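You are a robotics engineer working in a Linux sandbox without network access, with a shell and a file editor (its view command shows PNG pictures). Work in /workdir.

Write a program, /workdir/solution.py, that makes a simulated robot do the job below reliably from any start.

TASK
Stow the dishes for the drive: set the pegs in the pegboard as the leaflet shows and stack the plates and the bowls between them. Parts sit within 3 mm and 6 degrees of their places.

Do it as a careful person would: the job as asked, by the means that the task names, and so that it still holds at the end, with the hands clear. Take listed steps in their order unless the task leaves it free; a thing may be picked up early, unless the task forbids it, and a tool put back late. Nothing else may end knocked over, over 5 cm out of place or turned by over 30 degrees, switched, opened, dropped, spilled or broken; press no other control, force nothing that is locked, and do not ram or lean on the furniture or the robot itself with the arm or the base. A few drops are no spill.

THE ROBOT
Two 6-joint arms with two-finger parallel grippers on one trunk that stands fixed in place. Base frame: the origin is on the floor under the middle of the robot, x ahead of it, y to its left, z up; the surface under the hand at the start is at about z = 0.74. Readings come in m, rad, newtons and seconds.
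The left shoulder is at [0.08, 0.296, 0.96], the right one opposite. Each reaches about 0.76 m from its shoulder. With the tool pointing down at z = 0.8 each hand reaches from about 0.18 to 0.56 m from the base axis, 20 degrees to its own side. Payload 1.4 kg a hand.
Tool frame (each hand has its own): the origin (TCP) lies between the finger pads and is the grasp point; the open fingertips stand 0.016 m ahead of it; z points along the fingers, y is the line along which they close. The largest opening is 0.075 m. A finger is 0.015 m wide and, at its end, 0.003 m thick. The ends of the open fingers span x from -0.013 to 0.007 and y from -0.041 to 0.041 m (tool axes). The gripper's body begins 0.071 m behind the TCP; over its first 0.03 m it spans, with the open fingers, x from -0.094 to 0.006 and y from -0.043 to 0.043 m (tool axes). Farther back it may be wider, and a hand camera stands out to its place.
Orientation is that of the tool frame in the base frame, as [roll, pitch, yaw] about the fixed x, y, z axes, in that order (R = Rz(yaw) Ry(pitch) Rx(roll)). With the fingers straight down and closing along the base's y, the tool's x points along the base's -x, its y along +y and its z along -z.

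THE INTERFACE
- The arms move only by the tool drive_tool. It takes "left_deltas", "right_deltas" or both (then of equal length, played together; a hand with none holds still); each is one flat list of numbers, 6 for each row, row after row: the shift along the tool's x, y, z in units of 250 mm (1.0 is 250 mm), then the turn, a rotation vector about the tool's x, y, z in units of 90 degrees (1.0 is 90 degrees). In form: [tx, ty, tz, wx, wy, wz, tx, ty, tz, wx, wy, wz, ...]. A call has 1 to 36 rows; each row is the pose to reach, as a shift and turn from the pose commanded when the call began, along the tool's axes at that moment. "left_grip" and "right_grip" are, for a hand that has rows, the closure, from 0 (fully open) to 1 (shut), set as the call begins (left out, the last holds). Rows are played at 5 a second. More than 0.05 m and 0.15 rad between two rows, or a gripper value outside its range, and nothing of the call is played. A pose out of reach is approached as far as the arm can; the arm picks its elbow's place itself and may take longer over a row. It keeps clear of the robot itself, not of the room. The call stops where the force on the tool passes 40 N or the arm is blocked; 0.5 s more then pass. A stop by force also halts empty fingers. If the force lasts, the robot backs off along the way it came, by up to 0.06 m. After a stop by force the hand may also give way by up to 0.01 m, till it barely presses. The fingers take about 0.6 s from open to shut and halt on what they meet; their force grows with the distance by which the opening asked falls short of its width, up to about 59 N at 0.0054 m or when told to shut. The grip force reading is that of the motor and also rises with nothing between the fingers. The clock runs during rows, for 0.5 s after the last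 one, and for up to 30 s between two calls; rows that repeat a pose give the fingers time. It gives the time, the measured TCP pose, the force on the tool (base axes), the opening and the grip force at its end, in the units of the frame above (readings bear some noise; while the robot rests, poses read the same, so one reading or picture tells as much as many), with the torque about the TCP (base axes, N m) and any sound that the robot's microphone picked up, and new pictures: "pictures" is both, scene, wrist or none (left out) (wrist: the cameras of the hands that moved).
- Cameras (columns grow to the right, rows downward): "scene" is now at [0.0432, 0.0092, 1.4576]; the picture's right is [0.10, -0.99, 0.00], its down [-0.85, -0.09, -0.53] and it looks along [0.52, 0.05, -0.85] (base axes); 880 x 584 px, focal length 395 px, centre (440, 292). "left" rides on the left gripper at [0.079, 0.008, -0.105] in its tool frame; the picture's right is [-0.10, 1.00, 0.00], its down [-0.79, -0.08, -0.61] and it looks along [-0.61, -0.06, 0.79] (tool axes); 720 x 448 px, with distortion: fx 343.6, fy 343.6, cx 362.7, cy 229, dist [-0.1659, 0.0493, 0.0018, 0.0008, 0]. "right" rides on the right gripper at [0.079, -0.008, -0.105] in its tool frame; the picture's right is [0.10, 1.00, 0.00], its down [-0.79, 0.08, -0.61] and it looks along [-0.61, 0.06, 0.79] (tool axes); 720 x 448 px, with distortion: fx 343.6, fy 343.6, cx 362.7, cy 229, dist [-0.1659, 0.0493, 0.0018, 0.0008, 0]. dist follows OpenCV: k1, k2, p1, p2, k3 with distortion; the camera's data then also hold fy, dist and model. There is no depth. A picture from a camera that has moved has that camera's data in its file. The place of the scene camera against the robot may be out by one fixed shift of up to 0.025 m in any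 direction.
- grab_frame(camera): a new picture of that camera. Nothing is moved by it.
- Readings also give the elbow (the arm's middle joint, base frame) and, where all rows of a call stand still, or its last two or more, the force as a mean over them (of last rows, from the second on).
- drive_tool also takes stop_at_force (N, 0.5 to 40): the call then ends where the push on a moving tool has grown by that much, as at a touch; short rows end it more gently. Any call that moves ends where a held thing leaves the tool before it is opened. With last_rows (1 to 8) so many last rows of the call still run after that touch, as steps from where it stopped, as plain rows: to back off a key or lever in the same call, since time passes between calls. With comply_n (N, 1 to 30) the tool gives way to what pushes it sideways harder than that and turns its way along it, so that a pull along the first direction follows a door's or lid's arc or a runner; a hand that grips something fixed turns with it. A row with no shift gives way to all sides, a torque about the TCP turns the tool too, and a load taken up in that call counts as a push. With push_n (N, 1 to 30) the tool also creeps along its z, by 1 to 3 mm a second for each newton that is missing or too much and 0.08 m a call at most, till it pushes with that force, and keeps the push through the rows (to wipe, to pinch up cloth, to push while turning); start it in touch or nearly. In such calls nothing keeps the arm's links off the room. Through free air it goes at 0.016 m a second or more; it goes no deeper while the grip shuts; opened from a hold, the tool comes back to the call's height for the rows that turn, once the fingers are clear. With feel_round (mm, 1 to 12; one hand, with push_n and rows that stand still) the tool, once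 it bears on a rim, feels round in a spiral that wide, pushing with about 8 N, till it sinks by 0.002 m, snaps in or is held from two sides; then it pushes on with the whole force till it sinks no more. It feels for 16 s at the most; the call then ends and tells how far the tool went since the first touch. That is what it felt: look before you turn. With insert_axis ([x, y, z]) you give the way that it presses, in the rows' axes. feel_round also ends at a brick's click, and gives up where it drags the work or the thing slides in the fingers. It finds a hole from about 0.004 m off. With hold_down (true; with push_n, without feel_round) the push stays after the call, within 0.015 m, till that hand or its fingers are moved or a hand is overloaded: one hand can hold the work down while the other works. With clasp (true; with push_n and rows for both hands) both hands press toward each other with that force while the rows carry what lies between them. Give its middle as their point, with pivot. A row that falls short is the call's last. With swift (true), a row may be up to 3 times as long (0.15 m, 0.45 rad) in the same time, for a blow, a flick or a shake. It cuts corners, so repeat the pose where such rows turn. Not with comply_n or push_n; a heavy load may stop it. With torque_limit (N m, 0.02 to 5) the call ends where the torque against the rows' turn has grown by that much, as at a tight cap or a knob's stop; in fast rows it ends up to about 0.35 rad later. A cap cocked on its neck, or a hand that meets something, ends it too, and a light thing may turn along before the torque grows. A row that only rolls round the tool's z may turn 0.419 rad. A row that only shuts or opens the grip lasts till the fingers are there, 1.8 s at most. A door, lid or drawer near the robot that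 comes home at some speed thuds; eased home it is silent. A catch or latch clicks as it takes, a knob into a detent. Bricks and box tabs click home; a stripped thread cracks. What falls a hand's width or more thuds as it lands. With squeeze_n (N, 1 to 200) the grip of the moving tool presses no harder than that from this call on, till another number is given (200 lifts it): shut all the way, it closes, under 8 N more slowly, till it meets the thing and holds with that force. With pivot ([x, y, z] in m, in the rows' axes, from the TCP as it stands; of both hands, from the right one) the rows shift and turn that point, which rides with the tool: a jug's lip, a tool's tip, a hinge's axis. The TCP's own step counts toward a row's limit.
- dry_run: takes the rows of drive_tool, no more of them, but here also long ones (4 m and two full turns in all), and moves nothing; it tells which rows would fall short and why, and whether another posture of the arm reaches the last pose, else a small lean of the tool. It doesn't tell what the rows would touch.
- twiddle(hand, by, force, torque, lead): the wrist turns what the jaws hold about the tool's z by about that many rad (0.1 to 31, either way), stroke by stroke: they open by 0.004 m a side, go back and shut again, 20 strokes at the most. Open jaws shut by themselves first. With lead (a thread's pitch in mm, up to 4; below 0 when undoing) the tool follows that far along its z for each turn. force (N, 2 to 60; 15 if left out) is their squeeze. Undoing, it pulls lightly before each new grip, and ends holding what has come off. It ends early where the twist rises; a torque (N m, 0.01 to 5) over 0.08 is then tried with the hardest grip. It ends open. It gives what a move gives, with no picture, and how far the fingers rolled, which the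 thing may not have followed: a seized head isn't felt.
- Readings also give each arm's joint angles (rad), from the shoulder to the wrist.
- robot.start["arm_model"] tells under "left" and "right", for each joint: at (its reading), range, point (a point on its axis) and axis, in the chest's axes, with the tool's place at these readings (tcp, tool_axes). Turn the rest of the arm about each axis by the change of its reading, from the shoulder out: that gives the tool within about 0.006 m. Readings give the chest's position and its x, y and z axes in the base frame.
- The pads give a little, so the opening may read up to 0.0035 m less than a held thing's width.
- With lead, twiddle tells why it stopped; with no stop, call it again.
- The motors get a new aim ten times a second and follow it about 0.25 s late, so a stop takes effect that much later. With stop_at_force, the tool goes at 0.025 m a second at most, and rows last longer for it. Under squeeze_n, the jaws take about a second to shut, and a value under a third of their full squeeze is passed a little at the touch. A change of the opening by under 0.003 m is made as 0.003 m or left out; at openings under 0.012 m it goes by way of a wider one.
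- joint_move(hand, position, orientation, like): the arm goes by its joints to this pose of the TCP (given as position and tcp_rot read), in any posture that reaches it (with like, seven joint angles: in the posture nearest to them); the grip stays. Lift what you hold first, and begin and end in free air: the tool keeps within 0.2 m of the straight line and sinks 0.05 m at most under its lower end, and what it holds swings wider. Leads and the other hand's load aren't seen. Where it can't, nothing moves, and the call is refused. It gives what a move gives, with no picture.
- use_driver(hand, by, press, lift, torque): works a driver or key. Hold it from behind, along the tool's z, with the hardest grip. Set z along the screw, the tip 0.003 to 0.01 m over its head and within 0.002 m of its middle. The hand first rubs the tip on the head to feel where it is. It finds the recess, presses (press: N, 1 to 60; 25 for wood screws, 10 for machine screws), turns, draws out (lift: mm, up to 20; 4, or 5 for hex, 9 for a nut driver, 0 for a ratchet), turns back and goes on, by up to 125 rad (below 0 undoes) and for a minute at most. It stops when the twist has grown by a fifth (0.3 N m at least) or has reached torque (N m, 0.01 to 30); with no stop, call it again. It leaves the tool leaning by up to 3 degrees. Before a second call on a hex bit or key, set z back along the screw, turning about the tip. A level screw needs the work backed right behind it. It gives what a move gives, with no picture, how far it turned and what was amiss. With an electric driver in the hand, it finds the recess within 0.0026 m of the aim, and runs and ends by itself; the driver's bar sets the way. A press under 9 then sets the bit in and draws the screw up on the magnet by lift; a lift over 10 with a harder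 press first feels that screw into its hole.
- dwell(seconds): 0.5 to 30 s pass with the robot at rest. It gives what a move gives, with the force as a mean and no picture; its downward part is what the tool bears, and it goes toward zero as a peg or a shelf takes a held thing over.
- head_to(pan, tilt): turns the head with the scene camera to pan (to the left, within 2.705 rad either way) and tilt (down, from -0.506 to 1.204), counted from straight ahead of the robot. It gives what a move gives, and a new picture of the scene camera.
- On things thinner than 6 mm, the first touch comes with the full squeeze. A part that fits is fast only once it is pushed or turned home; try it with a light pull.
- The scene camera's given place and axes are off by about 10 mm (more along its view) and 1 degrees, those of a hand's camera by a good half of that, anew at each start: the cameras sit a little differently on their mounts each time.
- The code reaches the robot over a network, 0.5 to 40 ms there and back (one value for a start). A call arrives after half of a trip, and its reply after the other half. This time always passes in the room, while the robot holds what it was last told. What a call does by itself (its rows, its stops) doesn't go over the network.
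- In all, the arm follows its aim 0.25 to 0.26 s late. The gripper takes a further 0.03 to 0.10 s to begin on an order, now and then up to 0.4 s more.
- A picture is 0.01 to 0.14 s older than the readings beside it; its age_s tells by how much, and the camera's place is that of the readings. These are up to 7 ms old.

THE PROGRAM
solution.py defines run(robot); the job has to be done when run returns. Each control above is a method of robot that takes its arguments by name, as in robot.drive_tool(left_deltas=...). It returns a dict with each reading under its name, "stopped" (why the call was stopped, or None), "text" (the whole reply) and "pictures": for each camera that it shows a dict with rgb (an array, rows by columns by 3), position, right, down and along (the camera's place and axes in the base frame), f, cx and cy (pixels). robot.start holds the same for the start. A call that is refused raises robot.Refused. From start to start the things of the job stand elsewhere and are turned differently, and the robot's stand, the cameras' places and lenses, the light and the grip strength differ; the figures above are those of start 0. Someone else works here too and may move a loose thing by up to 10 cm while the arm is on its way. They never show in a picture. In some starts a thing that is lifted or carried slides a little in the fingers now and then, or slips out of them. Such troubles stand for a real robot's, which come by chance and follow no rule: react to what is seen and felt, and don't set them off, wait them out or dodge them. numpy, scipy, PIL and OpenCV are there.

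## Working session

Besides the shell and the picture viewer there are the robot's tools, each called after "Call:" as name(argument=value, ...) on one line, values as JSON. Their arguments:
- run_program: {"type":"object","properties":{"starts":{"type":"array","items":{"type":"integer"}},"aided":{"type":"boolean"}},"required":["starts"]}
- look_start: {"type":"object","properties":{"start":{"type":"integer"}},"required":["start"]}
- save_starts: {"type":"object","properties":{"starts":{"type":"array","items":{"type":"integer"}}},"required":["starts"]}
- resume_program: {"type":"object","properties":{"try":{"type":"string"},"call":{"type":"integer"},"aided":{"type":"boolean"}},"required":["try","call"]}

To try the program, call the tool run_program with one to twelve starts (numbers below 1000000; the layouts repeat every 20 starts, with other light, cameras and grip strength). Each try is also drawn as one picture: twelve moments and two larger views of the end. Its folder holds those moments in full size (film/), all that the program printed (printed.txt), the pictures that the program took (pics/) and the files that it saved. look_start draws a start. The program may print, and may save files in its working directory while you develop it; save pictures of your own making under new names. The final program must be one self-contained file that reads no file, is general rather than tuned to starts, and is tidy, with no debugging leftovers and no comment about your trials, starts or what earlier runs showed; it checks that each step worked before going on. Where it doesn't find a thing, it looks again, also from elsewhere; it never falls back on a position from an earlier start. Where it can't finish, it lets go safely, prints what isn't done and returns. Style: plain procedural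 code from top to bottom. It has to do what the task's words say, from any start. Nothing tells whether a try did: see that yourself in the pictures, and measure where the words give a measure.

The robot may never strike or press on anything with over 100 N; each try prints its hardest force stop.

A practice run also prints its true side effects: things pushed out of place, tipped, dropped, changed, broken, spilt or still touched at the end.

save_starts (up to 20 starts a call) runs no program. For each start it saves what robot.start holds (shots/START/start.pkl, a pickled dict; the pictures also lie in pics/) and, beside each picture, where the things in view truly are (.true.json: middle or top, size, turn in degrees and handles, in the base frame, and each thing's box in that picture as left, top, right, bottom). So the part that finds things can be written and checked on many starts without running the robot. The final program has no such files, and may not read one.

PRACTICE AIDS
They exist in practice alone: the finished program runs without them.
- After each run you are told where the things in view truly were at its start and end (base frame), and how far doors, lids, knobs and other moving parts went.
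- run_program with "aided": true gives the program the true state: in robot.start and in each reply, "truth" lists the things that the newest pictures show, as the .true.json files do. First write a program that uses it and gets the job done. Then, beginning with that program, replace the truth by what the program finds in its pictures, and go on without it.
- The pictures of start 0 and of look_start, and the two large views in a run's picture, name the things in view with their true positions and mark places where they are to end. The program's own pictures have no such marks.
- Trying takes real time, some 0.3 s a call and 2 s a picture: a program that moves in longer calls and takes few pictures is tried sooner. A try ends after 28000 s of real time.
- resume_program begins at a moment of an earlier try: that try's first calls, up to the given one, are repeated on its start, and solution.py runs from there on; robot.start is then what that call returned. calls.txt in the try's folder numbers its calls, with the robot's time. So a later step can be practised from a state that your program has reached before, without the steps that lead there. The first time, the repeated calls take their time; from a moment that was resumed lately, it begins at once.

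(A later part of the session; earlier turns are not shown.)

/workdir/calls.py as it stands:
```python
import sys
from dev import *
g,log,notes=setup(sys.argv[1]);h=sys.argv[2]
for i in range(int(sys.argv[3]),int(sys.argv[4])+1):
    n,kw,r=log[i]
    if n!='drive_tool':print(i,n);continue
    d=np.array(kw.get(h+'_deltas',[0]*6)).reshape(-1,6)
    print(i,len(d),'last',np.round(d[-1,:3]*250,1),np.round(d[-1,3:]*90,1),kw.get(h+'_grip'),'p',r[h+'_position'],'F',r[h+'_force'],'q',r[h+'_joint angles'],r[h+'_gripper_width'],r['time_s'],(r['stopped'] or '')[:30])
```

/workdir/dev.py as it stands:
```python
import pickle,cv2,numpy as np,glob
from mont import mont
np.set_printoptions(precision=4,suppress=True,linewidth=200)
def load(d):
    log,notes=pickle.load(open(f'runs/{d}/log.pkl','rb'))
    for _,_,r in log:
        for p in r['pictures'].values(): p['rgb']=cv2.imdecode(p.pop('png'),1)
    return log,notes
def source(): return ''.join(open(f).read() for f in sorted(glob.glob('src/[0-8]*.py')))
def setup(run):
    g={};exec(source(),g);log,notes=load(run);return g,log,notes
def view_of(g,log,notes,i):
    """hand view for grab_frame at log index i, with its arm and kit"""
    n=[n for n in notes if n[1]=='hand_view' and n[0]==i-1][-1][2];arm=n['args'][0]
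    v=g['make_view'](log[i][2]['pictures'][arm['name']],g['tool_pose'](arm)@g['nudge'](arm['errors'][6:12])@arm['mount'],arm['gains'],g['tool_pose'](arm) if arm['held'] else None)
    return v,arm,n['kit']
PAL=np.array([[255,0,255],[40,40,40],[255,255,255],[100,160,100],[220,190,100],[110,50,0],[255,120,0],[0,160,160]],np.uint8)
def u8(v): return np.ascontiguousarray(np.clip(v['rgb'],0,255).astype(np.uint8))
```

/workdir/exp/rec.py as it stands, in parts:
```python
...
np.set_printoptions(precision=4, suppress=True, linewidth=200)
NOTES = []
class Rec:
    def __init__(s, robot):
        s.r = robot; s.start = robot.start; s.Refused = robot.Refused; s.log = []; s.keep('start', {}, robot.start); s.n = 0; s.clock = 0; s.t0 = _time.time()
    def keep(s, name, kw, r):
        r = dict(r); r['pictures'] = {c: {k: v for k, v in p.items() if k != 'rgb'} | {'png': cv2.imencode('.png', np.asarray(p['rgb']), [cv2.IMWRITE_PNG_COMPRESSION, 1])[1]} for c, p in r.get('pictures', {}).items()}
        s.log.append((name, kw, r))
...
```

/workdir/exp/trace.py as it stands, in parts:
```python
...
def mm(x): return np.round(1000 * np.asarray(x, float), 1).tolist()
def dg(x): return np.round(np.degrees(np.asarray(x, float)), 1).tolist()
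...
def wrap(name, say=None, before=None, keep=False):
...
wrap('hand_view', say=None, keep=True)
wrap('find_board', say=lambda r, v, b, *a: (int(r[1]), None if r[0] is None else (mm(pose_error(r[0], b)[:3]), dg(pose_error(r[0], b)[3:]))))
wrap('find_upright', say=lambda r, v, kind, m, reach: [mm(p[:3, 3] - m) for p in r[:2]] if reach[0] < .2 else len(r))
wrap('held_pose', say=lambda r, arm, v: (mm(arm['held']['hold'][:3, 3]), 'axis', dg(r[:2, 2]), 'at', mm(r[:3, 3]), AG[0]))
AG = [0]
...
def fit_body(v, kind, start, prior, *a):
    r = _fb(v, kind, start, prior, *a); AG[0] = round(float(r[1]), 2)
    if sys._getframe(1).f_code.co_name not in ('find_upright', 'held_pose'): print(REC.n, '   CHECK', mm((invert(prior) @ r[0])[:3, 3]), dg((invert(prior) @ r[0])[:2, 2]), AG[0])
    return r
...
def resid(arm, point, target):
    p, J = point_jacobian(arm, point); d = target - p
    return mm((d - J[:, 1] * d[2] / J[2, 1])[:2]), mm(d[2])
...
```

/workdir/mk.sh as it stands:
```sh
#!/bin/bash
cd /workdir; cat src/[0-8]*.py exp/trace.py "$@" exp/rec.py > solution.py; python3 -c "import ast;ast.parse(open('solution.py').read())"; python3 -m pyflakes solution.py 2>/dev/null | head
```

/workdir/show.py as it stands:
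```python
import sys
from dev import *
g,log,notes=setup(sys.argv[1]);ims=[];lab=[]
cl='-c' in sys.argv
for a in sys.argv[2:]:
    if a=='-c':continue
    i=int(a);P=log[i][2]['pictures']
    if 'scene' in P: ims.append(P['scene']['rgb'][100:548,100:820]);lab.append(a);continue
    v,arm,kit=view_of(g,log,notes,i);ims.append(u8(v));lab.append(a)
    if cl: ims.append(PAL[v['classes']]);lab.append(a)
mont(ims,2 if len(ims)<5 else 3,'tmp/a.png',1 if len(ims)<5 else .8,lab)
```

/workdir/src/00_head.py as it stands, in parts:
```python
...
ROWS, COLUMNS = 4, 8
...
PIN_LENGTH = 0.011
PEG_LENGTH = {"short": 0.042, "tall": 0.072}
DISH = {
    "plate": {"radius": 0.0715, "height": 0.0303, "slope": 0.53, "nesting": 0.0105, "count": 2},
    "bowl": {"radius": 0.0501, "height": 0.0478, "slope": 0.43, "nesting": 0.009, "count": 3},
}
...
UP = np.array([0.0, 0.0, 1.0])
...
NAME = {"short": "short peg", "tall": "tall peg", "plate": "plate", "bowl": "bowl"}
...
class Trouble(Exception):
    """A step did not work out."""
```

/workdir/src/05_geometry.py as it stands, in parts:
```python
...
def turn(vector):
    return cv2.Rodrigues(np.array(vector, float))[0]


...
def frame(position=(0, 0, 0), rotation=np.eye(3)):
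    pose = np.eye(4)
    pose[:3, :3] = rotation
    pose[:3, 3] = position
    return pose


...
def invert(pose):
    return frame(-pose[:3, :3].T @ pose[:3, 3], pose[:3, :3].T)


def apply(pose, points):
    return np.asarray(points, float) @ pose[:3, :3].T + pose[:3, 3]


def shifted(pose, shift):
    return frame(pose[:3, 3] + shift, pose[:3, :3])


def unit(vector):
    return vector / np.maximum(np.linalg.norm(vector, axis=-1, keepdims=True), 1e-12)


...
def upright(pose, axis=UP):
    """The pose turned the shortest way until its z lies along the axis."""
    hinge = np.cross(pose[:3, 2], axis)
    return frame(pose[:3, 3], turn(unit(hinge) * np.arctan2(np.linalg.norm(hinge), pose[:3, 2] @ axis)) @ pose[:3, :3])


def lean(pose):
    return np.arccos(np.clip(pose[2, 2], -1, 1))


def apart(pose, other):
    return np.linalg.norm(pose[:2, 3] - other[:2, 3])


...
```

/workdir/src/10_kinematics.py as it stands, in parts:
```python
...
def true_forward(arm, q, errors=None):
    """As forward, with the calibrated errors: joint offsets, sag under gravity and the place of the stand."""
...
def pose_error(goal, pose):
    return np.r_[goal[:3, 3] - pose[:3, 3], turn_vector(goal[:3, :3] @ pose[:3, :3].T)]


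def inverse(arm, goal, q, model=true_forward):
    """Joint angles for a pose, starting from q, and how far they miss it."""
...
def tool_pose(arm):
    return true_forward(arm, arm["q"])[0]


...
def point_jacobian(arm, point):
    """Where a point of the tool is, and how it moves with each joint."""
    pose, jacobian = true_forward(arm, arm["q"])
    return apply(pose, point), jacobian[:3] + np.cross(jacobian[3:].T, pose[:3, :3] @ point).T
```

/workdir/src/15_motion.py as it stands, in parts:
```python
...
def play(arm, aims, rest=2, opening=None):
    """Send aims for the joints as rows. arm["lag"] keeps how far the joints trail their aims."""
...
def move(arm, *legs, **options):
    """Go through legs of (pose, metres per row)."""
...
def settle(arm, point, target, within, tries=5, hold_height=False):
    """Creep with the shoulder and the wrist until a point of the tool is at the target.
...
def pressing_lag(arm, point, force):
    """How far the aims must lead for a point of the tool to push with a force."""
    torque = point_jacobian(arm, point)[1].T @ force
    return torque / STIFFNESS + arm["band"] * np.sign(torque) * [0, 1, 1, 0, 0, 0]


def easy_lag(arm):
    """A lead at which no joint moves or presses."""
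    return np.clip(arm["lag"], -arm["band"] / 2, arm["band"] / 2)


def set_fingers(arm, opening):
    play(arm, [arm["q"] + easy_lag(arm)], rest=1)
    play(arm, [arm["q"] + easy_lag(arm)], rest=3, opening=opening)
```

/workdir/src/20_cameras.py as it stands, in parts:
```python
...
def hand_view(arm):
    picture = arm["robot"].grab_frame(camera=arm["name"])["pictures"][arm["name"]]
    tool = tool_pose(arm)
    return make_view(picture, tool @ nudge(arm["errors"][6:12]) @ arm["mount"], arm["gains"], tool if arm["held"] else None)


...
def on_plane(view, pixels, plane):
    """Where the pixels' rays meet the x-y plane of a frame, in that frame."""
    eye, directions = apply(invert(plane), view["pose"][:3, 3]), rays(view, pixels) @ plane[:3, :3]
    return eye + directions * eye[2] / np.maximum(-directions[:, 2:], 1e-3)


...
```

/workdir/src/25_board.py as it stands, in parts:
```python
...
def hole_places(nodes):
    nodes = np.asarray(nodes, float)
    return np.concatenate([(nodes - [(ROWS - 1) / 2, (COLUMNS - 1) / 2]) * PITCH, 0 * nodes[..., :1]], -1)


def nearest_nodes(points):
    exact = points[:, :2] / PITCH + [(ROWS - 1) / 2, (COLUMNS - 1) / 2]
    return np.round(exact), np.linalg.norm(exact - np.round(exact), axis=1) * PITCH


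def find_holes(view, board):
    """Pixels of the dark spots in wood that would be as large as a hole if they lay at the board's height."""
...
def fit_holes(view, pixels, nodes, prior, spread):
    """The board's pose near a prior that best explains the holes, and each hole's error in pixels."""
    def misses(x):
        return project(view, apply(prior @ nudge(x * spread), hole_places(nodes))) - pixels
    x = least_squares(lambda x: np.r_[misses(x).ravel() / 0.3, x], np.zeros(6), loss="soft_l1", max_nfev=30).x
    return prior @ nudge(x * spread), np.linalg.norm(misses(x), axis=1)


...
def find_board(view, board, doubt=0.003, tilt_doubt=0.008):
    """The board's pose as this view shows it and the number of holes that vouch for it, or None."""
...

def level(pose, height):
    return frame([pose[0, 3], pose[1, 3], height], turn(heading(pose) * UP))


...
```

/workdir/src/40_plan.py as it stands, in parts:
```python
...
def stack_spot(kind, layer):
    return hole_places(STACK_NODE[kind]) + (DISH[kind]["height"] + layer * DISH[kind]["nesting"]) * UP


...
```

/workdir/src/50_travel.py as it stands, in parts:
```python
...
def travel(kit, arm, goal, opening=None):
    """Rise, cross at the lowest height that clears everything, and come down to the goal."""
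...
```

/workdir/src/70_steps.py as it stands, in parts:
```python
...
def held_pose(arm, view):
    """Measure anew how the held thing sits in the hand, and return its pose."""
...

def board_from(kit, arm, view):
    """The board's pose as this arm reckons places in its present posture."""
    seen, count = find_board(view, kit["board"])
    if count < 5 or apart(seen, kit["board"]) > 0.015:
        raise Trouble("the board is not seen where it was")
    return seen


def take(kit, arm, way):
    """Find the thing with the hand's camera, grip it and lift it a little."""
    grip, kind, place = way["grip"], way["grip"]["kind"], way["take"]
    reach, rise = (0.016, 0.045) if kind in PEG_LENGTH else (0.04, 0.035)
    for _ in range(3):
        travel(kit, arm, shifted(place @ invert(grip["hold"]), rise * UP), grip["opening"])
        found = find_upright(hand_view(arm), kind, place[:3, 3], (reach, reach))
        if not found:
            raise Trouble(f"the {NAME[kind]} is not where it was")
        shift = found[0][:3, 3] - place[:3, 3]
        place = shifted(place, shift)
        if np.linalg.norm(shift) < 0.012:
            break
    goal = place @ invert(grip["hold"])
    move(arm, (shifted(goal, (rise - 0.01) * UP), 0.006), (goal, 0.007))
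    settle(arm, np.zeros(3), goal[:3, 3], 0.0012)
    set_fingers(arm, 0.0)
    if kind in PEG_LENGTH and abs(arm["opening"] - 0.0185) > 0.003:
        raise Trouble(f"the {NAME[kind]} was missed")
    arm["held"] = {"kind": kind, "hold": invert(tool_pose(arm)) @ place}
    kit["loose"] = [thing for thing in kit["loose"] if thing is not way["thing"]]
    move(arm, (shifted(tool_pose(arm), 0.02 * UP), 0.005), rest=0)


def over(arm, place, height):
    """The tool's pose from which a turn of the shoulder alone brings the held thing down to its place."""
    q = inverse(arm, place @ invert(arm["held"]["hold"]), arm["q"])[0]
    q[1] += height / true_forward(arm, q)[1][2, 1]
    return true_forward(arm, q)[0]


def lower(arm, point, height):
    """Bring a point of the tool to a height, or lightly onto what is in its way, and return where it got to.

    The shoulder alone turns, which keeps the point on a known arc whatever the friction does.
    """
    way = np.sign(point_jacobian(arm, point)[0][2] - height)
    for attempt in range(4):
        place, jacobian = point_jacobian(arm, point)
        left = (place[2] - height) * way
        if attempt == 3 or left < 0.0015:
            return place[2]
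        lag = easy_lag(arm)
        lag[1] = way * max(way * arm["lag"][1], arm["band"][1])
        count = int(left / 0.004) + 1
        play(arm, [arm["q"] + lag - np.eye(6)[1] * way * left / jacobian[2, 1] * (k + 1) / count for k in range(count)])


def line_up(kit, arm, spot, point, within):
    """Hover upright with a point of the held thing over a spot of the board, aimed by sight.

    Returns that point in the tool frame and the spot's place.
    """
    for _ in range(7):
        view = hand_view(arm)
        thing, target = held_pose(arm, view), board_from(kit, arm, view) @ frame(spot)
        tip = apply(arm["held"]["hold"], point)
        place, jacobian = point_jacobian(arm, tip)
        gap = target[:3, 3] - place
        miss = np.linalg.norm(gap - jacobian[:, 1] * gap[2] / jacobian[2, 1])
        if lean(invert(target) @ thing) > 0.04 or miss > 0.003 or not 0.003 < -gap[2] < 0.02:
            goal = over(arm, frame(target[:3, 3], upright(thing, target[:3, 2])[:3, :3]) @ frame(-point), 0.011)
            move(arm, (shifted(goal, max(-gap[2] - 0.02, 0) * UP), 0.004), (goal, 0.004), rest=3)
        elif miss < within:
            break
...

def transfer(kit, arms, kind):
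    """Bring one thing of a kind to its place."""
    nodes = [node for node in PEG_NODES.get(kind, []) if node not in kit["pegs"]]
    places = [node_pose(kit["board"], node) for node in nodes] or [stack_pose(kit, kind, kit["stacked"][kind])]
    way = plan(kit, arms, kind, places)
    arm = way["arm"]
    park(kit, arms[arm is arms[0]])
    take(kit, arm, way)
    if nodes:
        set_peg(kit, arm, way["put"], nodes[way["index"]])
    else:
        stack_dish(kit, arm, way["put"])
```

```bash
cd /workdir && cp -r src old/src_v1 && python3 - <<'EOF'
s=open('src/25_board.py').read()
s=s.replace('''def level(pose, height):''','''def track_board(view, board):
    """The board's pose where it is known to within some millimetres, from however few holes show, or None."""
    pixels = find_holes(view, board)
    if len(pixels) < 2:
        return None
    pose = board
    for slack in (0.011, 0.003, 0.0012):
        nodes, off = nearest_nodes(on_plane(view, pixels, pose))
        used = (off < slack) & np.all((nodes >= 0) & (nodes < [ROWS, COLUMNS]), axis=1)
        if used.sum() < 2:
            return None
        pose = fit_holes(view, pixels[used], nodes[used], board, np.array([0.003, 0.003, 0.001, 0.006, 0.006, 0.008]))[0]
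    return pose


def level(pose, height):''')
open('src/25_board.py','w').write(s)

s=open('src/70_steps.py').read()
a=s.index('def board_from');b=s.index('def take(')
s=s[:a]+'''def board_from(kit, arm, view):
    """The board's pose as this arm reckons places in its present posture."""
    seen, count = find_board(view, arm["board"])
    if count >= 8 and apart(seen, kit["board"]) > 0.015:
        raise Trouble("the board is not where it was")
    if count < 8:
        seen = track_board(view, arm["board"])
    if seen is not None:
        arm["board"] = seen
    return arm["board"]


'''+s[b:]
a=s.index('def over(');b=s.index('def transfer(')
s=s[:a]+'''def over(arm, place, height):
    """The tool's pose from which a turn of the shoulder alone brings the held thing down to its place."""
    q = inverse(arm, place @ invert(arm["held"]["hold"]), arm["q"])[0]
    q[1] += height / true_forward(arm, q)[1][2, 1]
    return true_forward(arm, q)[0]


def lower(arm, point, height):
    """Bring a point of the tool to a height, or lightly onto what is in its way, and return where it got to.

    The shoulder alone turns, which keeps the point on a known arc whatever the friction does.
    """
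    way = np.sign(point_jacobian(arm, point)[0][2] - height)
    for attempt in range(4):
        place, jacobian = point_jacobian(arm, point)
        left = (place[2] - height) * way
        if attempt == 3 or left < 0.0015:
            return place[2]
        lag = easy_lag(arm)
        lag[1] = way * max(way * arm["lag"][1], arm["band"][1])
        count = int(left / 0.003) + 1
        play(arm, [arm["q"] + lag - np.eye(6)[1] * way * left / jacobian[2, 1] * (k + 1) / count for k in range(count)])


def sight(kit, arm, spot, point):
    """Take a picture. Returns the held thing's pose, a point of it in the tool frame, and the frame of a spot of the board."""
    view = hand_view(arm)
    thing = held_pose(arm, view)
    return thing, apply(arm["held"]["hold"], point), board_from(kit, arm, view) @ frame(spot)


def line_up(kit, arm, spot, point, within, near=0.0, clear=0.0):
    """Aim by sight, till a turn of the shoulder would lower a point of the upright thing by about near onto a spot.

    Wide corrections are made clear above the spot. Returns the point in the tool frame and the spot's place.
    """
    for _ in range(9):
        thing, tip, target = sight(kit, arm, spot, point)
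        place, jacobian = point_jacobian(arm, tip)
        gap = place - target[:3, 3]
        miss = np.linalg.norm(gap - jacobian[:, 1] * gap[2] / jacobian[2, 1])
        if lean(invert(target) @ thing) > 0.055 or miss > 0.005:
            if clear and gap[2] < clear / 2:
                lower(arm, tip, target[2, 3] + clear)
            goal = frame(target[:3, 3], upright(thing, target[:3, 2])[:3, :3]) @ frame(-point)
            move(arm, (over(arm, goal, clear), 0.004), rest=3)
        elif miss < within and abs(gap[2] - near) < 0.003:
            break
        elif miss < 0.003 or gap[2] < near:
            lower(arm, tip, target[2, 3] + near)
        settle(arm, tip, target[:3, 3], 0.0005, hold_height=True)
    return tip, target[:3, 3]


def let_go(arm, opening, way_out):
    set_fingers(arm, opening)
    arm["held"] = None
    pose = shifted(tool_pose(arm), 0.02 * way_out)
    move(arm, (pose, 0.005), (shifted(pose, 0.015 * UP), 0.01), rest=3)


def check_place(kit, arm, kind, spot):
    """Make sure that the thing just released sits upright at its spot of the board."""
    view = hand_view(arm)
    target = board_from(kit, arm, view) @ frame(spot)
    pose, agreement = fit_body(view, kind, target, target, np.array([0.004, 0.004, 0.004, 0.07, 0.07, 1e-4]))
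    if agreement < 0.3 or np.linalg.norm(pose[:3, 3] - target[:3, 3]) > 0.004 or lean(invert(target) @ pose) > 0.09:
        raise Trouble(f"the {NAME[kind]} does not sit in its place")


def set_peg(kit, arm, place, node):
    """Peck with the pin until it goes into its hole, and push the peg home."""
    kind, hole, end = arm["held"]["kind"], hole_places(node), -PIN_LENGTH * UP
    travel(kit, arm, over(arm, shifted(place, PIN_LENGTH * UP), 0.018))
    for attempt in range(20):
        aside = 0.0005 * np.sqrt(attempt) * turn(2.4 * attempt * UP)[0]
        pin, mouth = line_up(kit, arm, hole + aside, end, 0.0008, 0.004, 0.018)
        if lower(arm, pin, mouth[2] - 0.007) < mouth[2] - 0.004:
            settle(arm, pin, mouth - (PIN_LENGTH + 0.002) * UP, 0.001, tries=2)
        thing, pin, mouth = sight(kit, arm, hole, end)
        height = thing[2, 3] - mouth[2, 3]
        if 0.002 < height < 0.007:
            play(arm, [arm["q"] + pressing_lag(arm, pin, -4 * UP)])
            thing, pin, mouth = sight(kit, arm, hole, end)
            height = thing[2, 3] - mouth[2, 3]
        if height < 0.003 and apart(thing, mouth) < 0.004:
            break
        lower(arm, pin, mouth[2, 3] + 0.005)
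    else:
        raise Trouble(f"the {NAME[kind]} did not go into its hole")
    let_go(arm, 0.032, UP)
    check_place(kit, arm, kind, hole)
    kit["pegs"][node] = kind


def stack_dish(kit, arm, place):
    """Centre the dish between its pegs, lower it in stages and let it go."""
    kind = arm["held"]["kind"]
    spot = stack_spot(kind, kit["stacked"][kind])
    last = 0.007 if kit["stacked"][kind] else 0.004
    first = max(PEG_LENGTH[DISH[kind]["pegs"]] + 0.02 - spot[2], 0.03)
    travel(kit, arm, shifted(place @ invert(arm["held"]["hold"]), first * UP))
    for rise, within in ((first, 0.003), ((first + last) / 2, 0.002), (last, 0.001)):
        centre, target = line_up(kit, arm, spot + rise * UP, np.zeros(3), within)
    settle(arm, centre, target - 0.004 * UP, 0.001, tries=2)
    let_go(arm, 0.016, unit(UP - tool_pose(arm)[:3, 2]))
    check_place(kit, arm, kind, spot)
    kit["stacked"][kind] += 1


'''+s[b:]
s=s.replace('''    take(kit, arm, way)
    if nodes:''','''    take(kit, arm, way)
    arm["board"] = kit["board"]
    if nodes:''')
open('src/70_steps.py','w').write(s)
s=open('src/00_head.py').read()
s=s.replace('"count": 2}','"count": 2, "pegs": "short"}').replace('"count": 3}','"count": 3, "pegs": "tall"}')
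open('src/00_head.py','w').write(s)
s=open('src/15_motion.py').read()
s=s.replace('''    return np.clip(arm["lag"], -arm["band"] / 2, arm["band"] / 2)''','''    return np.clip(arm["lag"], -arm["band"] / 5, arm["band"] / 5)''')
open('src/15_motion.py','w').write(s)
s=open('exp/trace.py').read()
s=s.replace("wrap('find_upright'","wrap('track_board', say=lambda r, v, b: None if r is None else (mm(pose_error(r, b)[:3]), dg(pose_error(r, b)[3:])))\nwrap('sight', say=lambda r, kit, arm, spot, point: ('off', resid(arm, r[1], r[2][:3, 3]), 'thing', mm((invert(r[2]) @ r[0])[:3, 3]), 'axis', dg((invert(r[2]) @ r[0])[:2, 2]), 'hold', mm(arm['held']['hold'][:3, 3]), AG[0]))\nwrap('find_upright'")
s=s.replace("wrap('held_pose', say","0 and wrap('held_pose', say")
s=s.replace("wrap('find_board', say=lambda r, v, b, *a: (int(r[1]), None if r[0] is None else (mm(pose_error(r[0], b)[:3]), dg(pose_error(r[0], b)[3:]))))","wrap('find_board', say=lambda r, v, b, *a: (int(r[1]), None if r[0] is None else (mm(pose_error(r[0], b)[:3]), dg(pose_error(r[0], b)[3:]))))")
open('exp/trace.py','w').write(s)
s=open('exp/rec.py').read()
s=s.replace("NOTES = []","""NOTES = []
_out = open('trace.txt', 'w'); _print = print
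def print(*a):
    _print(*a, file=_out, flush=True)
    t = ' '.join(map(str, a))
    if any(k in t for k in ('Trouble', 'Traceback', 'END', 'Error', 'TROUBLE', 'Not done', 'not done')): _print(t[-300:])""")
open('exp/rec.py','w').write(s)
EOF
./mk.sh
```

```text
(no output)
```

Call:
run_program(starts=[13,0,7,15], aided=true)

```text
start 13: the program ran to its end; ended at 160 s after 116 calls; force stops 0; side effects: db short3 is still touched; picture: runs/016_start13/film.png
truly, at the start (base frame, m): dish pegboard middle [0.468, 0.076, 0.747], turned -91.0 degrees; short peg middle [0.333, 0.192, 0.771], turned -90.0 degrees; short peg middle [0.333, 0.112, 0.771], turned -90.0 degrees; short peg middle [0.333, 0.072, 0.771], turned -90.0 degrees; short peg middle [0.333, -0.048, 0.771], turned -90.0 degrees; tall peg middle [0.333, 0.152, 0.786], turned -90.0 degrees; tall peg middle [0.333, 0.032, 0.786], turned -90.0 degrees; tall peg middle [0.333, -0.008, 0.786], turned -90.0 degrees; tall peg middle [0.333, -0.088, 0.786], turned -90.0 degrees; camping plate middle [0.318, 0.371, 0.755], turned -98.0 degrees; camping plate middle [0.506, 0.366, 0.755], turned -98.0 degrees; camping bowl middle [0.338, -0.183, 0.764], turned -83.0 degrees; camping bowl middle [0.39, -0.332, 0.764], turned 34.0 degrees; camping bowl middle [0.556, -0.209, 0.764], turned -75.0 degrees; peg holder middle [0.333, 0.052, 0.748], turned -90.0 degrees
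truly, at the end (base frame, m): dish pegboard middle [0.468, 0.076, 0.747], turned -91.0 degrees; short peg middle [0.333, 0.192, 0.771], turned -90.0 degrees; short peg middle [0.333, 0.112, 0.771], turned -90.0 degrees; short peg middle [0.531, 0.214, 0.769], turned -55.0 degrees; short peg middle [0.528, 0.094, 0.77], turned -118.0 degrees; tall peg middle [0.333, 0.152, 0.786], turned -90.0 degrees; tall peg middle [0.333, 0.032, 0.786], turned -90.0 degrees; tall peg middle [0.333, -0.008, 0.786], turned -90.0 degrees; tall peg middle [0.333, -0.088, 0.786], turned -90.0 degrees; camping plate middle [0.318, 0.371, 0.755], turned -98.0 degrees; camping plate middle [0.506, 0.366, 0.755], turned -98.0 degrees; camping bowl middle [0.338, -0.183, 0.764], turned -83.0 degrees; camping bowl middle [0.39, -0.332, 0.764], turned 34.0 degrees; camping bowl middle [0.556, -0.209, 0.764], turned -75.0 degrees; peg holder middle [0.333, 0.052, 0.748], turned -90.0 degrees; leaflet middle [0.743, 0.152, 0.873], turned -87.0 degrees
^
  File "solution.py", line 1155, in g
    r = f(*a, **k)
  File "solution.py", line 1022, in sight
    thing = held_pose(arm, view)
  File "solution.py", line 954, in held_pose
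    raise Trouble(f"the {NAME[kind]} is not seen in the hand")
<run_path>.Trouble: the short peg is not seen in the hand

END t=160 real=230

start 0: the program ran to its end; ended at 528 s after 450 calls; force stops 0; side effects: db tall3 is still touched; picture: runs/016_start0/film.png
truly, at the start (base frame, m): dish pegboard middle [0.53, 0.131, 0.747], turned -89.0 degrees; short peg middle [0.362, 0.232, 0.771], turned -88.0 degrees; short peg middle [0.365, 0.153, 0.771], turned -88.0 degrees; short peg middle [0.366, 0.113, 0.771], turned -88.0 degrees; short peg middle [0.371, -0.007, 0.771], turned -88.0 degrees; tall peg middle [0.363, 0.192, 0.786], turned -88.0 degrees; tall peg middle [0.368, 0.073, 0.786], turned -88.0 degrees; tall peg middle [0.37, 0.033, 0.786], turned -88.0 degrees; tall peg middle [0.373, -0.047, 0.786], turned -88.0 degrees; camping plate middle [0.411, 0.399, 0.755], turned -100.0 degrees; camping plate middle [0.584, 0.402, 0.755], turned -91.0 degrees; camping bowl middle [0.385, -0.168, 0.764], turned -89.0 degrees; camping bowl middle [0.542, -0.254, 0.764], turned -100.0 degrees; camping bowl middle [0.589, -0.129, 0.764], turned -94.0 degrees; door side cookie middle [0.44, -0.465, 0.801], turned -90.0 degrees; window side cookie middle [0.515, -0.465, 0.801], turned 90.0 degrees
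truly, at the end (base frame, m): dish pegboard middle [0.53, 0.131, 0.747], turned -88.0 degrees; short peg middle [0.47, 0.149, 0.769], turned -59.0 degrees; short peg middle [0.59, 0.153, 0.769], turned -60.0 degrees; short peg middle [0.586, 0.272, 0.769], turned -86.0 degrees; tall peg middle [0.363, 0.193, 0.786], turned -88.0 degrees; tall peg middle [0.368, 0.073, 0.786], turned -88.0 degrees; tall peg middle [0.369, 0.033, 0.786], turned -88.0 degrees; tall peg middle [0.592, 0.073, 0.785], turned -69.0 degrees; camping plate middle [0.411, 0.399, 0.755], turned -100.0 degrees; camping plate middle [0.584, 0.402, 0.755], turned -91.0 degrees; camping bowl middle [0.385, -0.168, 0.764], turned -89.0 degrees; camping bowl middle [0.542, -0.254, 0.764], turned -100.0 degrees; camping bowl middle [0.589, -0.129, 0.764], turned -94.0 degrees; peg holder middle [0.367, 0.093, 0.748], turned -88.0 degrees; leaflet middle [0.813, 0.181, 0.873], turned -82.0 degrees; door side cookie middle [0.44, -0.465, 0.801], turned -90.0 degrees
^^
  File "solution.py", line 1155, in g
    r = f(*a, **k)
  File "solution.py", line 1022, in sight
    thing = held_pose(arm, view)
  File "solution.py", line 954, in held_pose
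    raise Trouble(f"the {NAME[kind]} is not seen in the hand")
<run_path>.Trouble: the tall peg is not seen in the hand

END t=528 real=851

start 7: the program ran to its end; ended at 1017 s after 886 calls; force stops 0; side effects: db tall1 is still touched; picture: runs/016_start7/film.png
truly, at the start (base frame, m): dish pegboard middle [0.521, 0.137, 0.747], turned -91.0 degrees; short peg middle [0.35, 0.256, 0.771], turned -86.0 degrees; short peg middle [0.355, 0.176, 0.771], turned -86.0 degrees; short peg middle [0.358, 0.136, 0.771], turned -86.0 degrees; short peg middle [0.367, 0.017, 0.771], turned -86.0 degrees; tall peg middle [0.353, 0.216, 0.786], turned -86.0 degrees; tall peg middle [0.361, 0.097, 0.786], turned -86.0 degrees; tall peg middle [0.364, 0.057, 0.786], turned -86.0 degrees; tall peg middle [0.37, -0.023, 0.786], turned -86.0 degrees; camping plate middle [0.379, 0.413, 0.755], turned -87.0 degrees; camping plate middle [0.63, 0.4, 0.755], turned -87.0 degrees; camping bowl middle [0.331, -0.157, 0.764], turned -90.0 degrees; camping bowl middle [0.505, -0.283, 0.764], turned -95.0 degrees; camping bowl middle [0.495, -0.133, 0.764], turned -90.0 degrees; door side cookie middle [0.39, -0.465, 0.801], turned -90.0 degrees; window side cookie middle [0.465, -0.465, 0.801], turned 90.0 degrees
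truly, at the end (base frame, m): dish pegboard middle [0.521, 0.136, 0.747], turned -91.0 degrees; short peg middle [0.462, 0.158, 0.769], turned -61.0 degrees; short peg middle [0.582, 0.155, 0.769], turned -60.0 degrees; tall peg middle [0.354, 0.216, 0.786], turned -86.0 degrees; tall peg middle [0.54, -0.004, 0.796], turned -82.0 degrees; tall peg middle [0.365, 0.057, 0.786], turned -88.0 degrees; tall peg middle [0.581, 0.075, 0.784], turned -69.0 degrees; camping plate middle [0.379, 0.413, 0.755], turned -87.0 degrees; camping plate middle [0.63, 0.4, 0.755], turned -87.0 degrees; camping bowl middle [0.331, -0.157, 0.764], turned -90.0 degrees; camping bowl middle [0.505, -0.283, 0.764], turned -95.0 degrees; camping bowl middle [0.495, -0.133, 0.764], turned -90.0 degrees; peg holder middle [0.361, 0.117, 0.748], turned -86.0 degrees; leaflet middle [0.791, 0.004, 0.873], turned -97.0 degrees; door side cookie middle [0.39, -0.465, 0.801], turned -90.0 degrees; window side cookie middle [0.465, -0.465, 0.801], turned 90.0 degrees
 nodes[way["index"]])
    ~~~~~~~^^^^^^^^^^^^^^^^^^^^^^^^^^^^^^^^^^^^^^^^^^^
  File "solution.py", line 1155, in g
    r = f(*a, **k)
  File "solution.py", line 1084, in set_peg
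    raise Trouble(f"the {NAME[kind]} did not go into its hole")
<run_path>.Trouble: the tall peg did not go into its hole

END t=1016 real=1647

start 15: the program ran to its end; ended at 197 s after 148 calls; force stops 0; side effects: db short2 is still touched; picture: runs/016_start15/film.png
truly, at the start (base frame, m): dish pegboard middle [0.475, 0.01, 0.747], turned -88.0 degrees; short peg middle [0.33, 0.139, 0.771], turned -93.0 degrees; short peg middle [0.325, 0.06, 0.771], turned -93.0 degrees; short peg middle [0.323, 0.02, 0.771], turned -93.0 degrees; short peg middle [0.317, -0.1, 0.771], turned -93.0 degrees; tall peg middle [0.327, 0.1, 0.786], turned -93.0 degrees; tall peg middle [0.321, -0.02, 0.786], turned -93.0 degrees; tall peg middle [0.319, -0.06, 0.786], turned -93.0 degrees; tall peg middle [0.314, -0.14, 0.786], turned -93.0 degrees; camping plate middle [0.371, 0.332, 0.755], turned -76.0 degrees; camping plate middle [0.597, 0.276, 0.755], turned -89.0 degrees; camping bowl middle [0.42, -0.251, 0.764], turned -93.0 degrees; camping bowl middle [0.369, -0.387, 0.764], turned 111.0 degrees; camping bowl middle [0.545, -0.235, 0.764], turned -90.0 degrees; peg holder middle [0.322, 0.0, 0.748], turned -93.0 degrees
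truly, at the end (base frame, m): dish pegboard middle [0.475, 0.01, 0.747], turned -88.0 degrees; short peg middle [0.535, 0.032, 0.769], turned -118.0 degrees; short peg middle [0.531, 0.151, 0.769], turned -55.0 degrees; short peg middle [0.424, 0.14, 0.796], turned -64.0 degrees; short peg middle [0.317, -0.1, 0.771], turned -93.0 degrees; tall peg middle [0.328, 0.099, 0.786], turned -93.0 degrees; tall peg middle [0.321, -0.02, 0.786], turned -93.0 degrees; tall peg middle [0.319, -0.06, 0.786], turned -93.0 degrees; tall peg middle [0.314, -0.14, 0.786], turned -93.0 degrees; camping plate middle [0.371, 0.332, 0.755], turned -76.0 degrees; camping plate middle [0.597, 0.276, 0.755], turned -89.0 degrees; camping bowl middle [0.42, -0.251, 0.764], turned -93.0 degrees; camping bowl middle [0.369, -0.387, 0.764], turned 111.0 degrees; camping bowl middle [0.545, -0.235, 0.764], turned -90.0 degrees; peg holder middle [0.322, 0.0, 0.748], turned -93.0 degrees; door side cookie middle [0.39, -0.565, 0.801], turned -90.0 degrees
^
  File "solution.py", line 1155, in g
    r = f(*a, **k)
  File "solution.py", line 1022, in sight
    thing = held_pose(arm, view)
  File "solution.py", line 954, in held_pose
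    raise Trouble(f"the {NAME[kind]} is not seen in the hand")
<run_path>.Trouble: the short peg is not seen in the hand

END t=197 real=282
```

```bash
cd /workdir; ls runs/016_start0; cat > tr.sh <<'EOF'
#!/bin/bash
# tr.sh RUN from to
awk -v a=${2:-0} -v b=${3:-99999} '$1+0>=a && $1+0<=b' runs/$1/trace.txt | grep -v "find_board" | sed 's/, /,/g; s/  */ /g' | cut -c1-${4:-140}
EOF
chmod +x tr.sh; ./tr.sh 016_start13 50 120
```

```text
calls.txt
film
film.png
log.pkl
pics
printed.txt
solution.py
trace.txt
51 find_upright [[-0.1,0.5,2.0]]
52 settle ([-0.1,-0.6],0.5)
52 settle ([-0.1,-0.6],0.5)
54 set_fingers (18.7,[5.1,20.7,16.7,15.4,14.1,14.4])
58 sight ('off',([4.7,-4.1],-19.2),'thing',[2.0,1.7,30.2],'axis',[0.3,3.7],'hold',[11.3,-0.3,29.1],0.36)
59 settle ([1.5,-0.2],-18.1)
61 settle ([0.5,0.1],-18.9)
62 sight ('off',([-0.4,2.1],-17.3),'thing',[6.0,-4.9,28.3],'axis',[-2.2,0.1],'hold',[10.7,-0.3,30.6],0.42)
64 lower (759.5,'off',-1.2,[523.8,94.3,758.3])
64 settle ([0.1,2.7],-2.8)
69 settle ([-0.5,0.5],-3.7)
70 sight ('off',([-3.0,0.6],-2.1),'thing',[3.5,-1.5,13.1],'axis',[-1.8,-3.1],'hold',[9.9,-0.1,32.4],0.48)
73 lower (773.8,'off',-0.0,[532.2,93.4,773.8])
74 settle ([-0.4,3.5],-13.4)
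79 settle ([-0.3,0.3],-12.2)
80 sight ('off',([1.2,3.1],-12.1),'thing',[2.9,-5.1,23.1],'axis',[-1.5,-0.2],'hold',[9.9,-0.1,32.5],0.47)
80 settle ([1.2,3.1],-12.1)
81 settle ([0.0,0.1],-12.0)
82 sight ('off',([-0.2,0.1],-12.1),'thing',[4.2,-2.2,23.1],'axis',[-1.9,-1.0],'hold',[10.0,-0.1,32.4],0.47)
83 lower (759.8,'off',-1.5,[525.0,99.3,758.3])
83 settle ([-0.1,0.4],-2.5)
83 settle ([-0.1,0.4],-2.5)
84 sight ('off',([-0.1,0.1],-3.5),'thing',[1.2,-0.9,14.5],'axis',[-1.0,-1.4],'hold',[9.9,-0.1,32.5],0.47)
86 lower (747.8,'off',-0.1,[522.6,100.2,747.7])
86 settle ([3.3,-1.3],-5.9)
88 settle ([1.2,-0.8],-2.1)
89 sight ('off',([1.0,-0.6],7.3),'thing',[-3.7,2.1,3.6],'axis',[1.4,1.0],'hold',[12.1,0.2,27.8],0.25)
91 sight ('off',([0.5,0.2],7.6),'thing',[-3.2,1.5,3.4],'axis',[1.6,2.1],'hold',[11.7,-0.1,28.2],0.29)
94 lower (758.8,'off',-0.0,[521.2,100.3,758.7])
95 sight ('off',([-1.1,-0.0],1.5),'thing',[0.4,0.1,9.5],'axis',[-0.7,-1.4],'hold',[10.0,-0.1,32.4],0.42)
96 lower (761.3,'off',7.8,[529.3,97.3,769.1])
96 settle ([-1.1,-0.1],-11.8)
101 settle ([1.4,-1.1],-10.0)
102 sight ('off',([0.9,-1.4],-11.6),'thing',[2.9,-0.7,22.6],'axis',[-1.8,-1.0],'hold',[10.0,-0.1,32.3],0.47)
104 lower (759.7,'off',-2.1,[522.8,100.1,757.6])
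104 settle ([0.8,-1.2],-1.9)
107 settle ([-0.3,-0.3],-3.0)
108 sight ('off',([-0.4,-0.8],-3.1),'thing',[1.3,0.0,14.1],'axis',[-1.0,-1.3],'hold',[10.0,-0.1,32.4],0.47)
108 lower (759.5,'off',-0.9,[524.4,99.0,758.6])
108 settle ([-0.4,-0.8],-3.1)
110 settle ([-0.4,-0.2],-3.1)
111 sight ('off',([-0.2,-0.6],-3.1),'thing',[1.2,-0.2,14.1],'axis',[-1.0,-1.2],'hold',[10.0,-0.1,32.4],0.47)
113 lower (748.5,'off',0.6,[522.5,99.9,749.1])
113 settle ([3.1,-2.7],-6.6)
115 settle ([0.5,-1.3],-1.3)
```

```bash
cd /workdir && python3 calls.py 016_start13 left 56 100 | sed 's/, /,/g; s/  */ /g' | cut -c1-200; python3 show.py 016_start13 84 89 111 116
```

```text
56 18 last [-205.4 154.2 39.3] [11.2 -1.3 26.6] None p [0.5352,0.0935,0.8909] F [-8.2,2.7,-1.2] q [0.41,0.675,0.0,1.319,0.611,1.55,-0.077] 0.0187 96.1 
57 9 last [ 43.2 -12.1 64.9] [0.5 1. 1.5] None p [0.5288,0.0895,0.8197] F [0.6,-0.8,2.5] q [0.422,0.761,0.0,1.463,0.4,1.55,-0.082] 0.0187 98.4 
58 grab_frame
59 8 last [-17.1 0.9 -0.4] [-4.7 -2.2 1.5] None p [0.5299,0.0833,0.8187] F [-7.6,4.5,0.7] q [0.454,0.768,0.0,1.457,0.387,1.614,-0.086] 0.0187 100.7 
60 3 last [-2.9 0.4 -5.2] [ 0.5 -0.7 -0.7] None p [0.5309,0.0827,0.8195] F [-3.3,1.7,0.2] q [0.454,0.768,0.0,1.456,0.386,1.614,-0.086] 0.0187 101.8 
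61 3 last [ 3.8 1.6 -0.9] [-0.6 0.9 0. ] None p [0.531,0.0829,0.8195] F [0.1,0.3,1.0] q [0.454,0.768,0.0,1.456,0.386,1.614,-0.086] 0.0187 102.9 
62 grab_frame
63 7 last [16.9 -4.2 15.7] [0.9 2.5 0.1] None p [0.5277,0.0838,0.8085] F [-2.9,1.3,2.6] q [0.454,0.791,0.0,1.457,0.384,1.613,-0.086] 0.0187 105.0 
64 3 last [ 1.7 -0.6 1.7] [0.2 0.3 0. ] None p [0.5266,0.0842,0.8049] F [-4.6,2.8,2.6] q [0.454,0.798,0.0,1.457,0.384,1.613,-0.086] 0.0187 106.1 
65 3 last [-2.9 4.3 -8.3] [-1.3 -0. -0. ] None p [0.5273,0.086,0.8056] F [-2.8,1.9,1.2] q [0.454,0.796,0.0,1.457,0.386,1.625,-0.086] 0.0187 107.2 
66 3 last [-0.1 -1.5 -0.7] [0.5 0. 0. ] None p [0.5274,0.0861,0.8056] F [-1.9,1.3,0.4] q [0.454,0.796,0.0,1.457,0.386,1.625,-0.086] 0.0187 108.3 
67 3 last [ 0.6 -0.2 -0.1] [0.1 0.2 0. ] None p [0.5273,0.0859,0.8057] F [-0.9,0.6,-0.1] q [0.454,0.796,0.0,1.457,0.386,1.625,-0.086] 0.0187 109.5 
68 3 last [ 0.6 -0. -0.2] [0. 0.1 0. ] None p [0.5273,0.0859,0.8057] F [0.3,1.1,0.0] q [0.454,0.796,0.0,1.457,0.386,1.625,-0.086] 0.0187 110.6 
69 3 last [ 0.6 -0. -0.1] [0. 0.1 0. ] None p [0.5273,0.0859,0.8057] F [2.6,-1.2,-0.3] q [0.454,0.796,0.0,1.457,0.386,1.625,-0.086] 0.0187 111.7 
70 grab_frame
71 8 last [-26.3 3.6 -21.5] [-0.4 -4.7 -0.3] None p [0.5299,0.0847,0.8146] F [4.6,-2.0,-3.7] q [0.454,0.778,0.0,1.456,0.386,1.627,-0.086] 0.0187 114.0 
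72 5 last [-5.3 0.8 -5.2] [-0.1 -0.8 -0. ] None p [0.5316,0.0841,0.8204] F [4.5,-1.6,-3.6] q [0.454,0.768,0.0,1.456,0.387,1.625,-0.086] 0.0187 115.5 
73 3 last [-1.2 0.2 -1.1] [-0. -0.2 -0. ] None p [0.532,0.0837,0.8218] F [1.1,-0.2,-4.0] q [0.454,0.764,0.0,1.454,0.387,1.625,-0.086] 0.0187 116.6 
74 8 last [12.5 0.1 7.2] [ 4. 0.8 -2.7] None p [0.5291,0.0843,0.817] F [9.2,-4.4,-1.6] q [0.435,0.764,0.0,1.471,0.377,1.557,-0.084] 0.0187 118.7 
75 3 last [12.9 4.6 7.5] [-2. 2.8 1. ] None p [0.5291,0.0866,0.8163] F [-1.7,1.0,-1.1] q [0.435,0.766,0.0,1.471,0.377,1.571,-0.086] 0.0187 119.9 
76 3 last [ 1.5 -1.9 0.2] [0.6 0.3 0.1] None p [0.5291,0.0865,0.8163] F [1.5,-0.9,-0.5] q [0.435,0.766,0.0,1.471,0.377,1.569,-0.086] 0.0187 121.0 
77 3 last [ 1.4 1.5 -0.3] [-0.5 0.4 0. ] None p [0.5291,0.0868,0.8162] F [1.3,-1.7,-0.2] q [0.435,0.766,0.0,1.471,0.379,1.571,-0.086] 0.0187 122.1 
78 3 last [ 1. -1.7 -0.1] [0.6 0.2 0. ] None p [0.5264,0.0875,0.815] F [-0.1,-0.8,-0.5] q [0.435,0.766,0.0,1.471,0.391,1.569,-0.086] 0.0187 123.2 
79 3 last [-9.5 2.6 1.7] [-0.8 -2.3 -0. ] None p [0.5286,0.0871,0.8159] F [0.2,-0.8,0.0] q [0.435,0.766,0.0,1.471,0.382,1.571,-0.086] 0.0187 124.3 
80 grab_frame
81 3 last [ 2.2 2.5 -0.4] [-0.9 0.5 0. ] None p [0.5294,0.0895,0.8159] F [1.3,-1.0,-0.4] q [0.435,0.766,0.0,1.471,0.382,1.587,-0.086] 0.0187 125.6 
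82 grab_frame
83 5 last [16.3 -3.6 15.1] [0.8 2.4 0.1] None p [0.5267,0.0905,0.8061] F [-5.0,2.5,1.5] q [0.435,0.785,0.0,1.473,0.38,1.585,-0.086] 0.0187 127.2 
84 grab_frame
85 6 last [ 9. -1.1 8.5] [0.2 1.4 0. ] None p [0.5251,0.0911,0.7989] F [-1.9,1.2,3.0] q [0.435,0.801,0.0,1.473,0.377,1.585,-0.086] 0.0187 129.1 
86 4 last [ 2.6 -0.3 2.5] [0.1 0.4 0. ] None p [0.525,0.0911,0.7954] F [-5.4,3.5,2.7] q [0.435,0.808,0.0,1.473,0.372,1.585,-0.084] 0.0187 130.4 
87 3 last [-2.9 0.1 6.5] [-0.1 -1.1 -0. ] None p [0.5254,0.0912,0.7916] F [-7.9,3.0,3.2] q [0.433,0.817,0.0,1.473,0.363,1.585,-0.086] 0.0187 131.5 
88 3 last [ 0.6 -0.1 2.1] [-0. -0. -0.] None p [0.5255,0.0912,0.7915] F [-9.1,3.2,4.6] q [0.433,0.817,0.0,1.473,0.363,1.585,-0.086] 0.0187 132.6 
89 grab_frame
90 3 last [27.8 -3. 2.3] [0.6 4.9 0.2] None p [0.5252,0.0909,0.7907] F [2.5,-2.0,7.9] q [0.433,0.819,0.0,1.473,0.363,1.583,-0.086] 0.0187 133.9 
91 grab_frame
92 8 last [-48.9 4.6 -38.4] [-0.7 -8.2 -0.1] None p [0.5266,0.0908,0.7948] F [5.8,-3.5,-4.5] q [0.433,0.812,0.0,1.471,0.365,1.585,-0.086] 0.0187 136.1 
93 5 last [-7.6 0.7 -6.7] [-0.1 -1.1 -0. ] None p [0.5267,0.0906,0.8005] F [4.5,-3.7,-4.9] q [0.433,0.799,0.0,1.471,0.374,1.583,-0.086] 0.0187 137.6 
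94 4 last [-1.1 0.1 -2.5] [-0. -0.1 -0. ] None p [0.5266,0.0906,0.8036] F [4.7,-3.8,-3.2] q [0.433,0.792,0.0,1.471,0.379,1.583,-0.086] 0.0187 138.9 
95 grab_frame
96 4 last [-2.9 0.3 -4.3] [-0. -0.3 -0. ] None p [0.5303,0.089,0.817] F [6.6,-3.3,-2.2] q [0.433,0.764,0.0,1.471,0.38,1.583,-0.086] 0.0187 140.4 
97 3 last [14. -3.8 7.9] [1.1 2.5 0. ] None p [0.5296,0.0884,0.8161] F [3.7,-1.9,-0.7] q [0.433,0.766,0.0,1.471,0.379,1.581,-0.086] 0.0187 141.6 
98 3 last [1.7 1.4 0.4] [-0.5 0.4 0. ] None p [0.5296,0.0889,0.816] F [1.1,-0.4,-0.2] q [0.433,0.766,0.0,1.471,0.379,1.581,-0.086] 0.0187 142.7 
99 3 last [ 0.9 -0.1 -0.2] [0. 0.2 0. ] None p [0.5296,0.0889,0.816] F [4.1,-2.4,-0.1] q [0.433,0.766,0.0,1.471,0.379,1.581,-0.086] 0.0187 143.8 
100 3 last [ 0.9 -0.1 -0.2] [0. 0.2 0. ] None p [0.5295,0.0893,0.8159] F [1.2,-1.0,0.1] q [0.433,0.766,0.0,1.473,0.38,1.581,-0.086] 0.0187 144.9 
```

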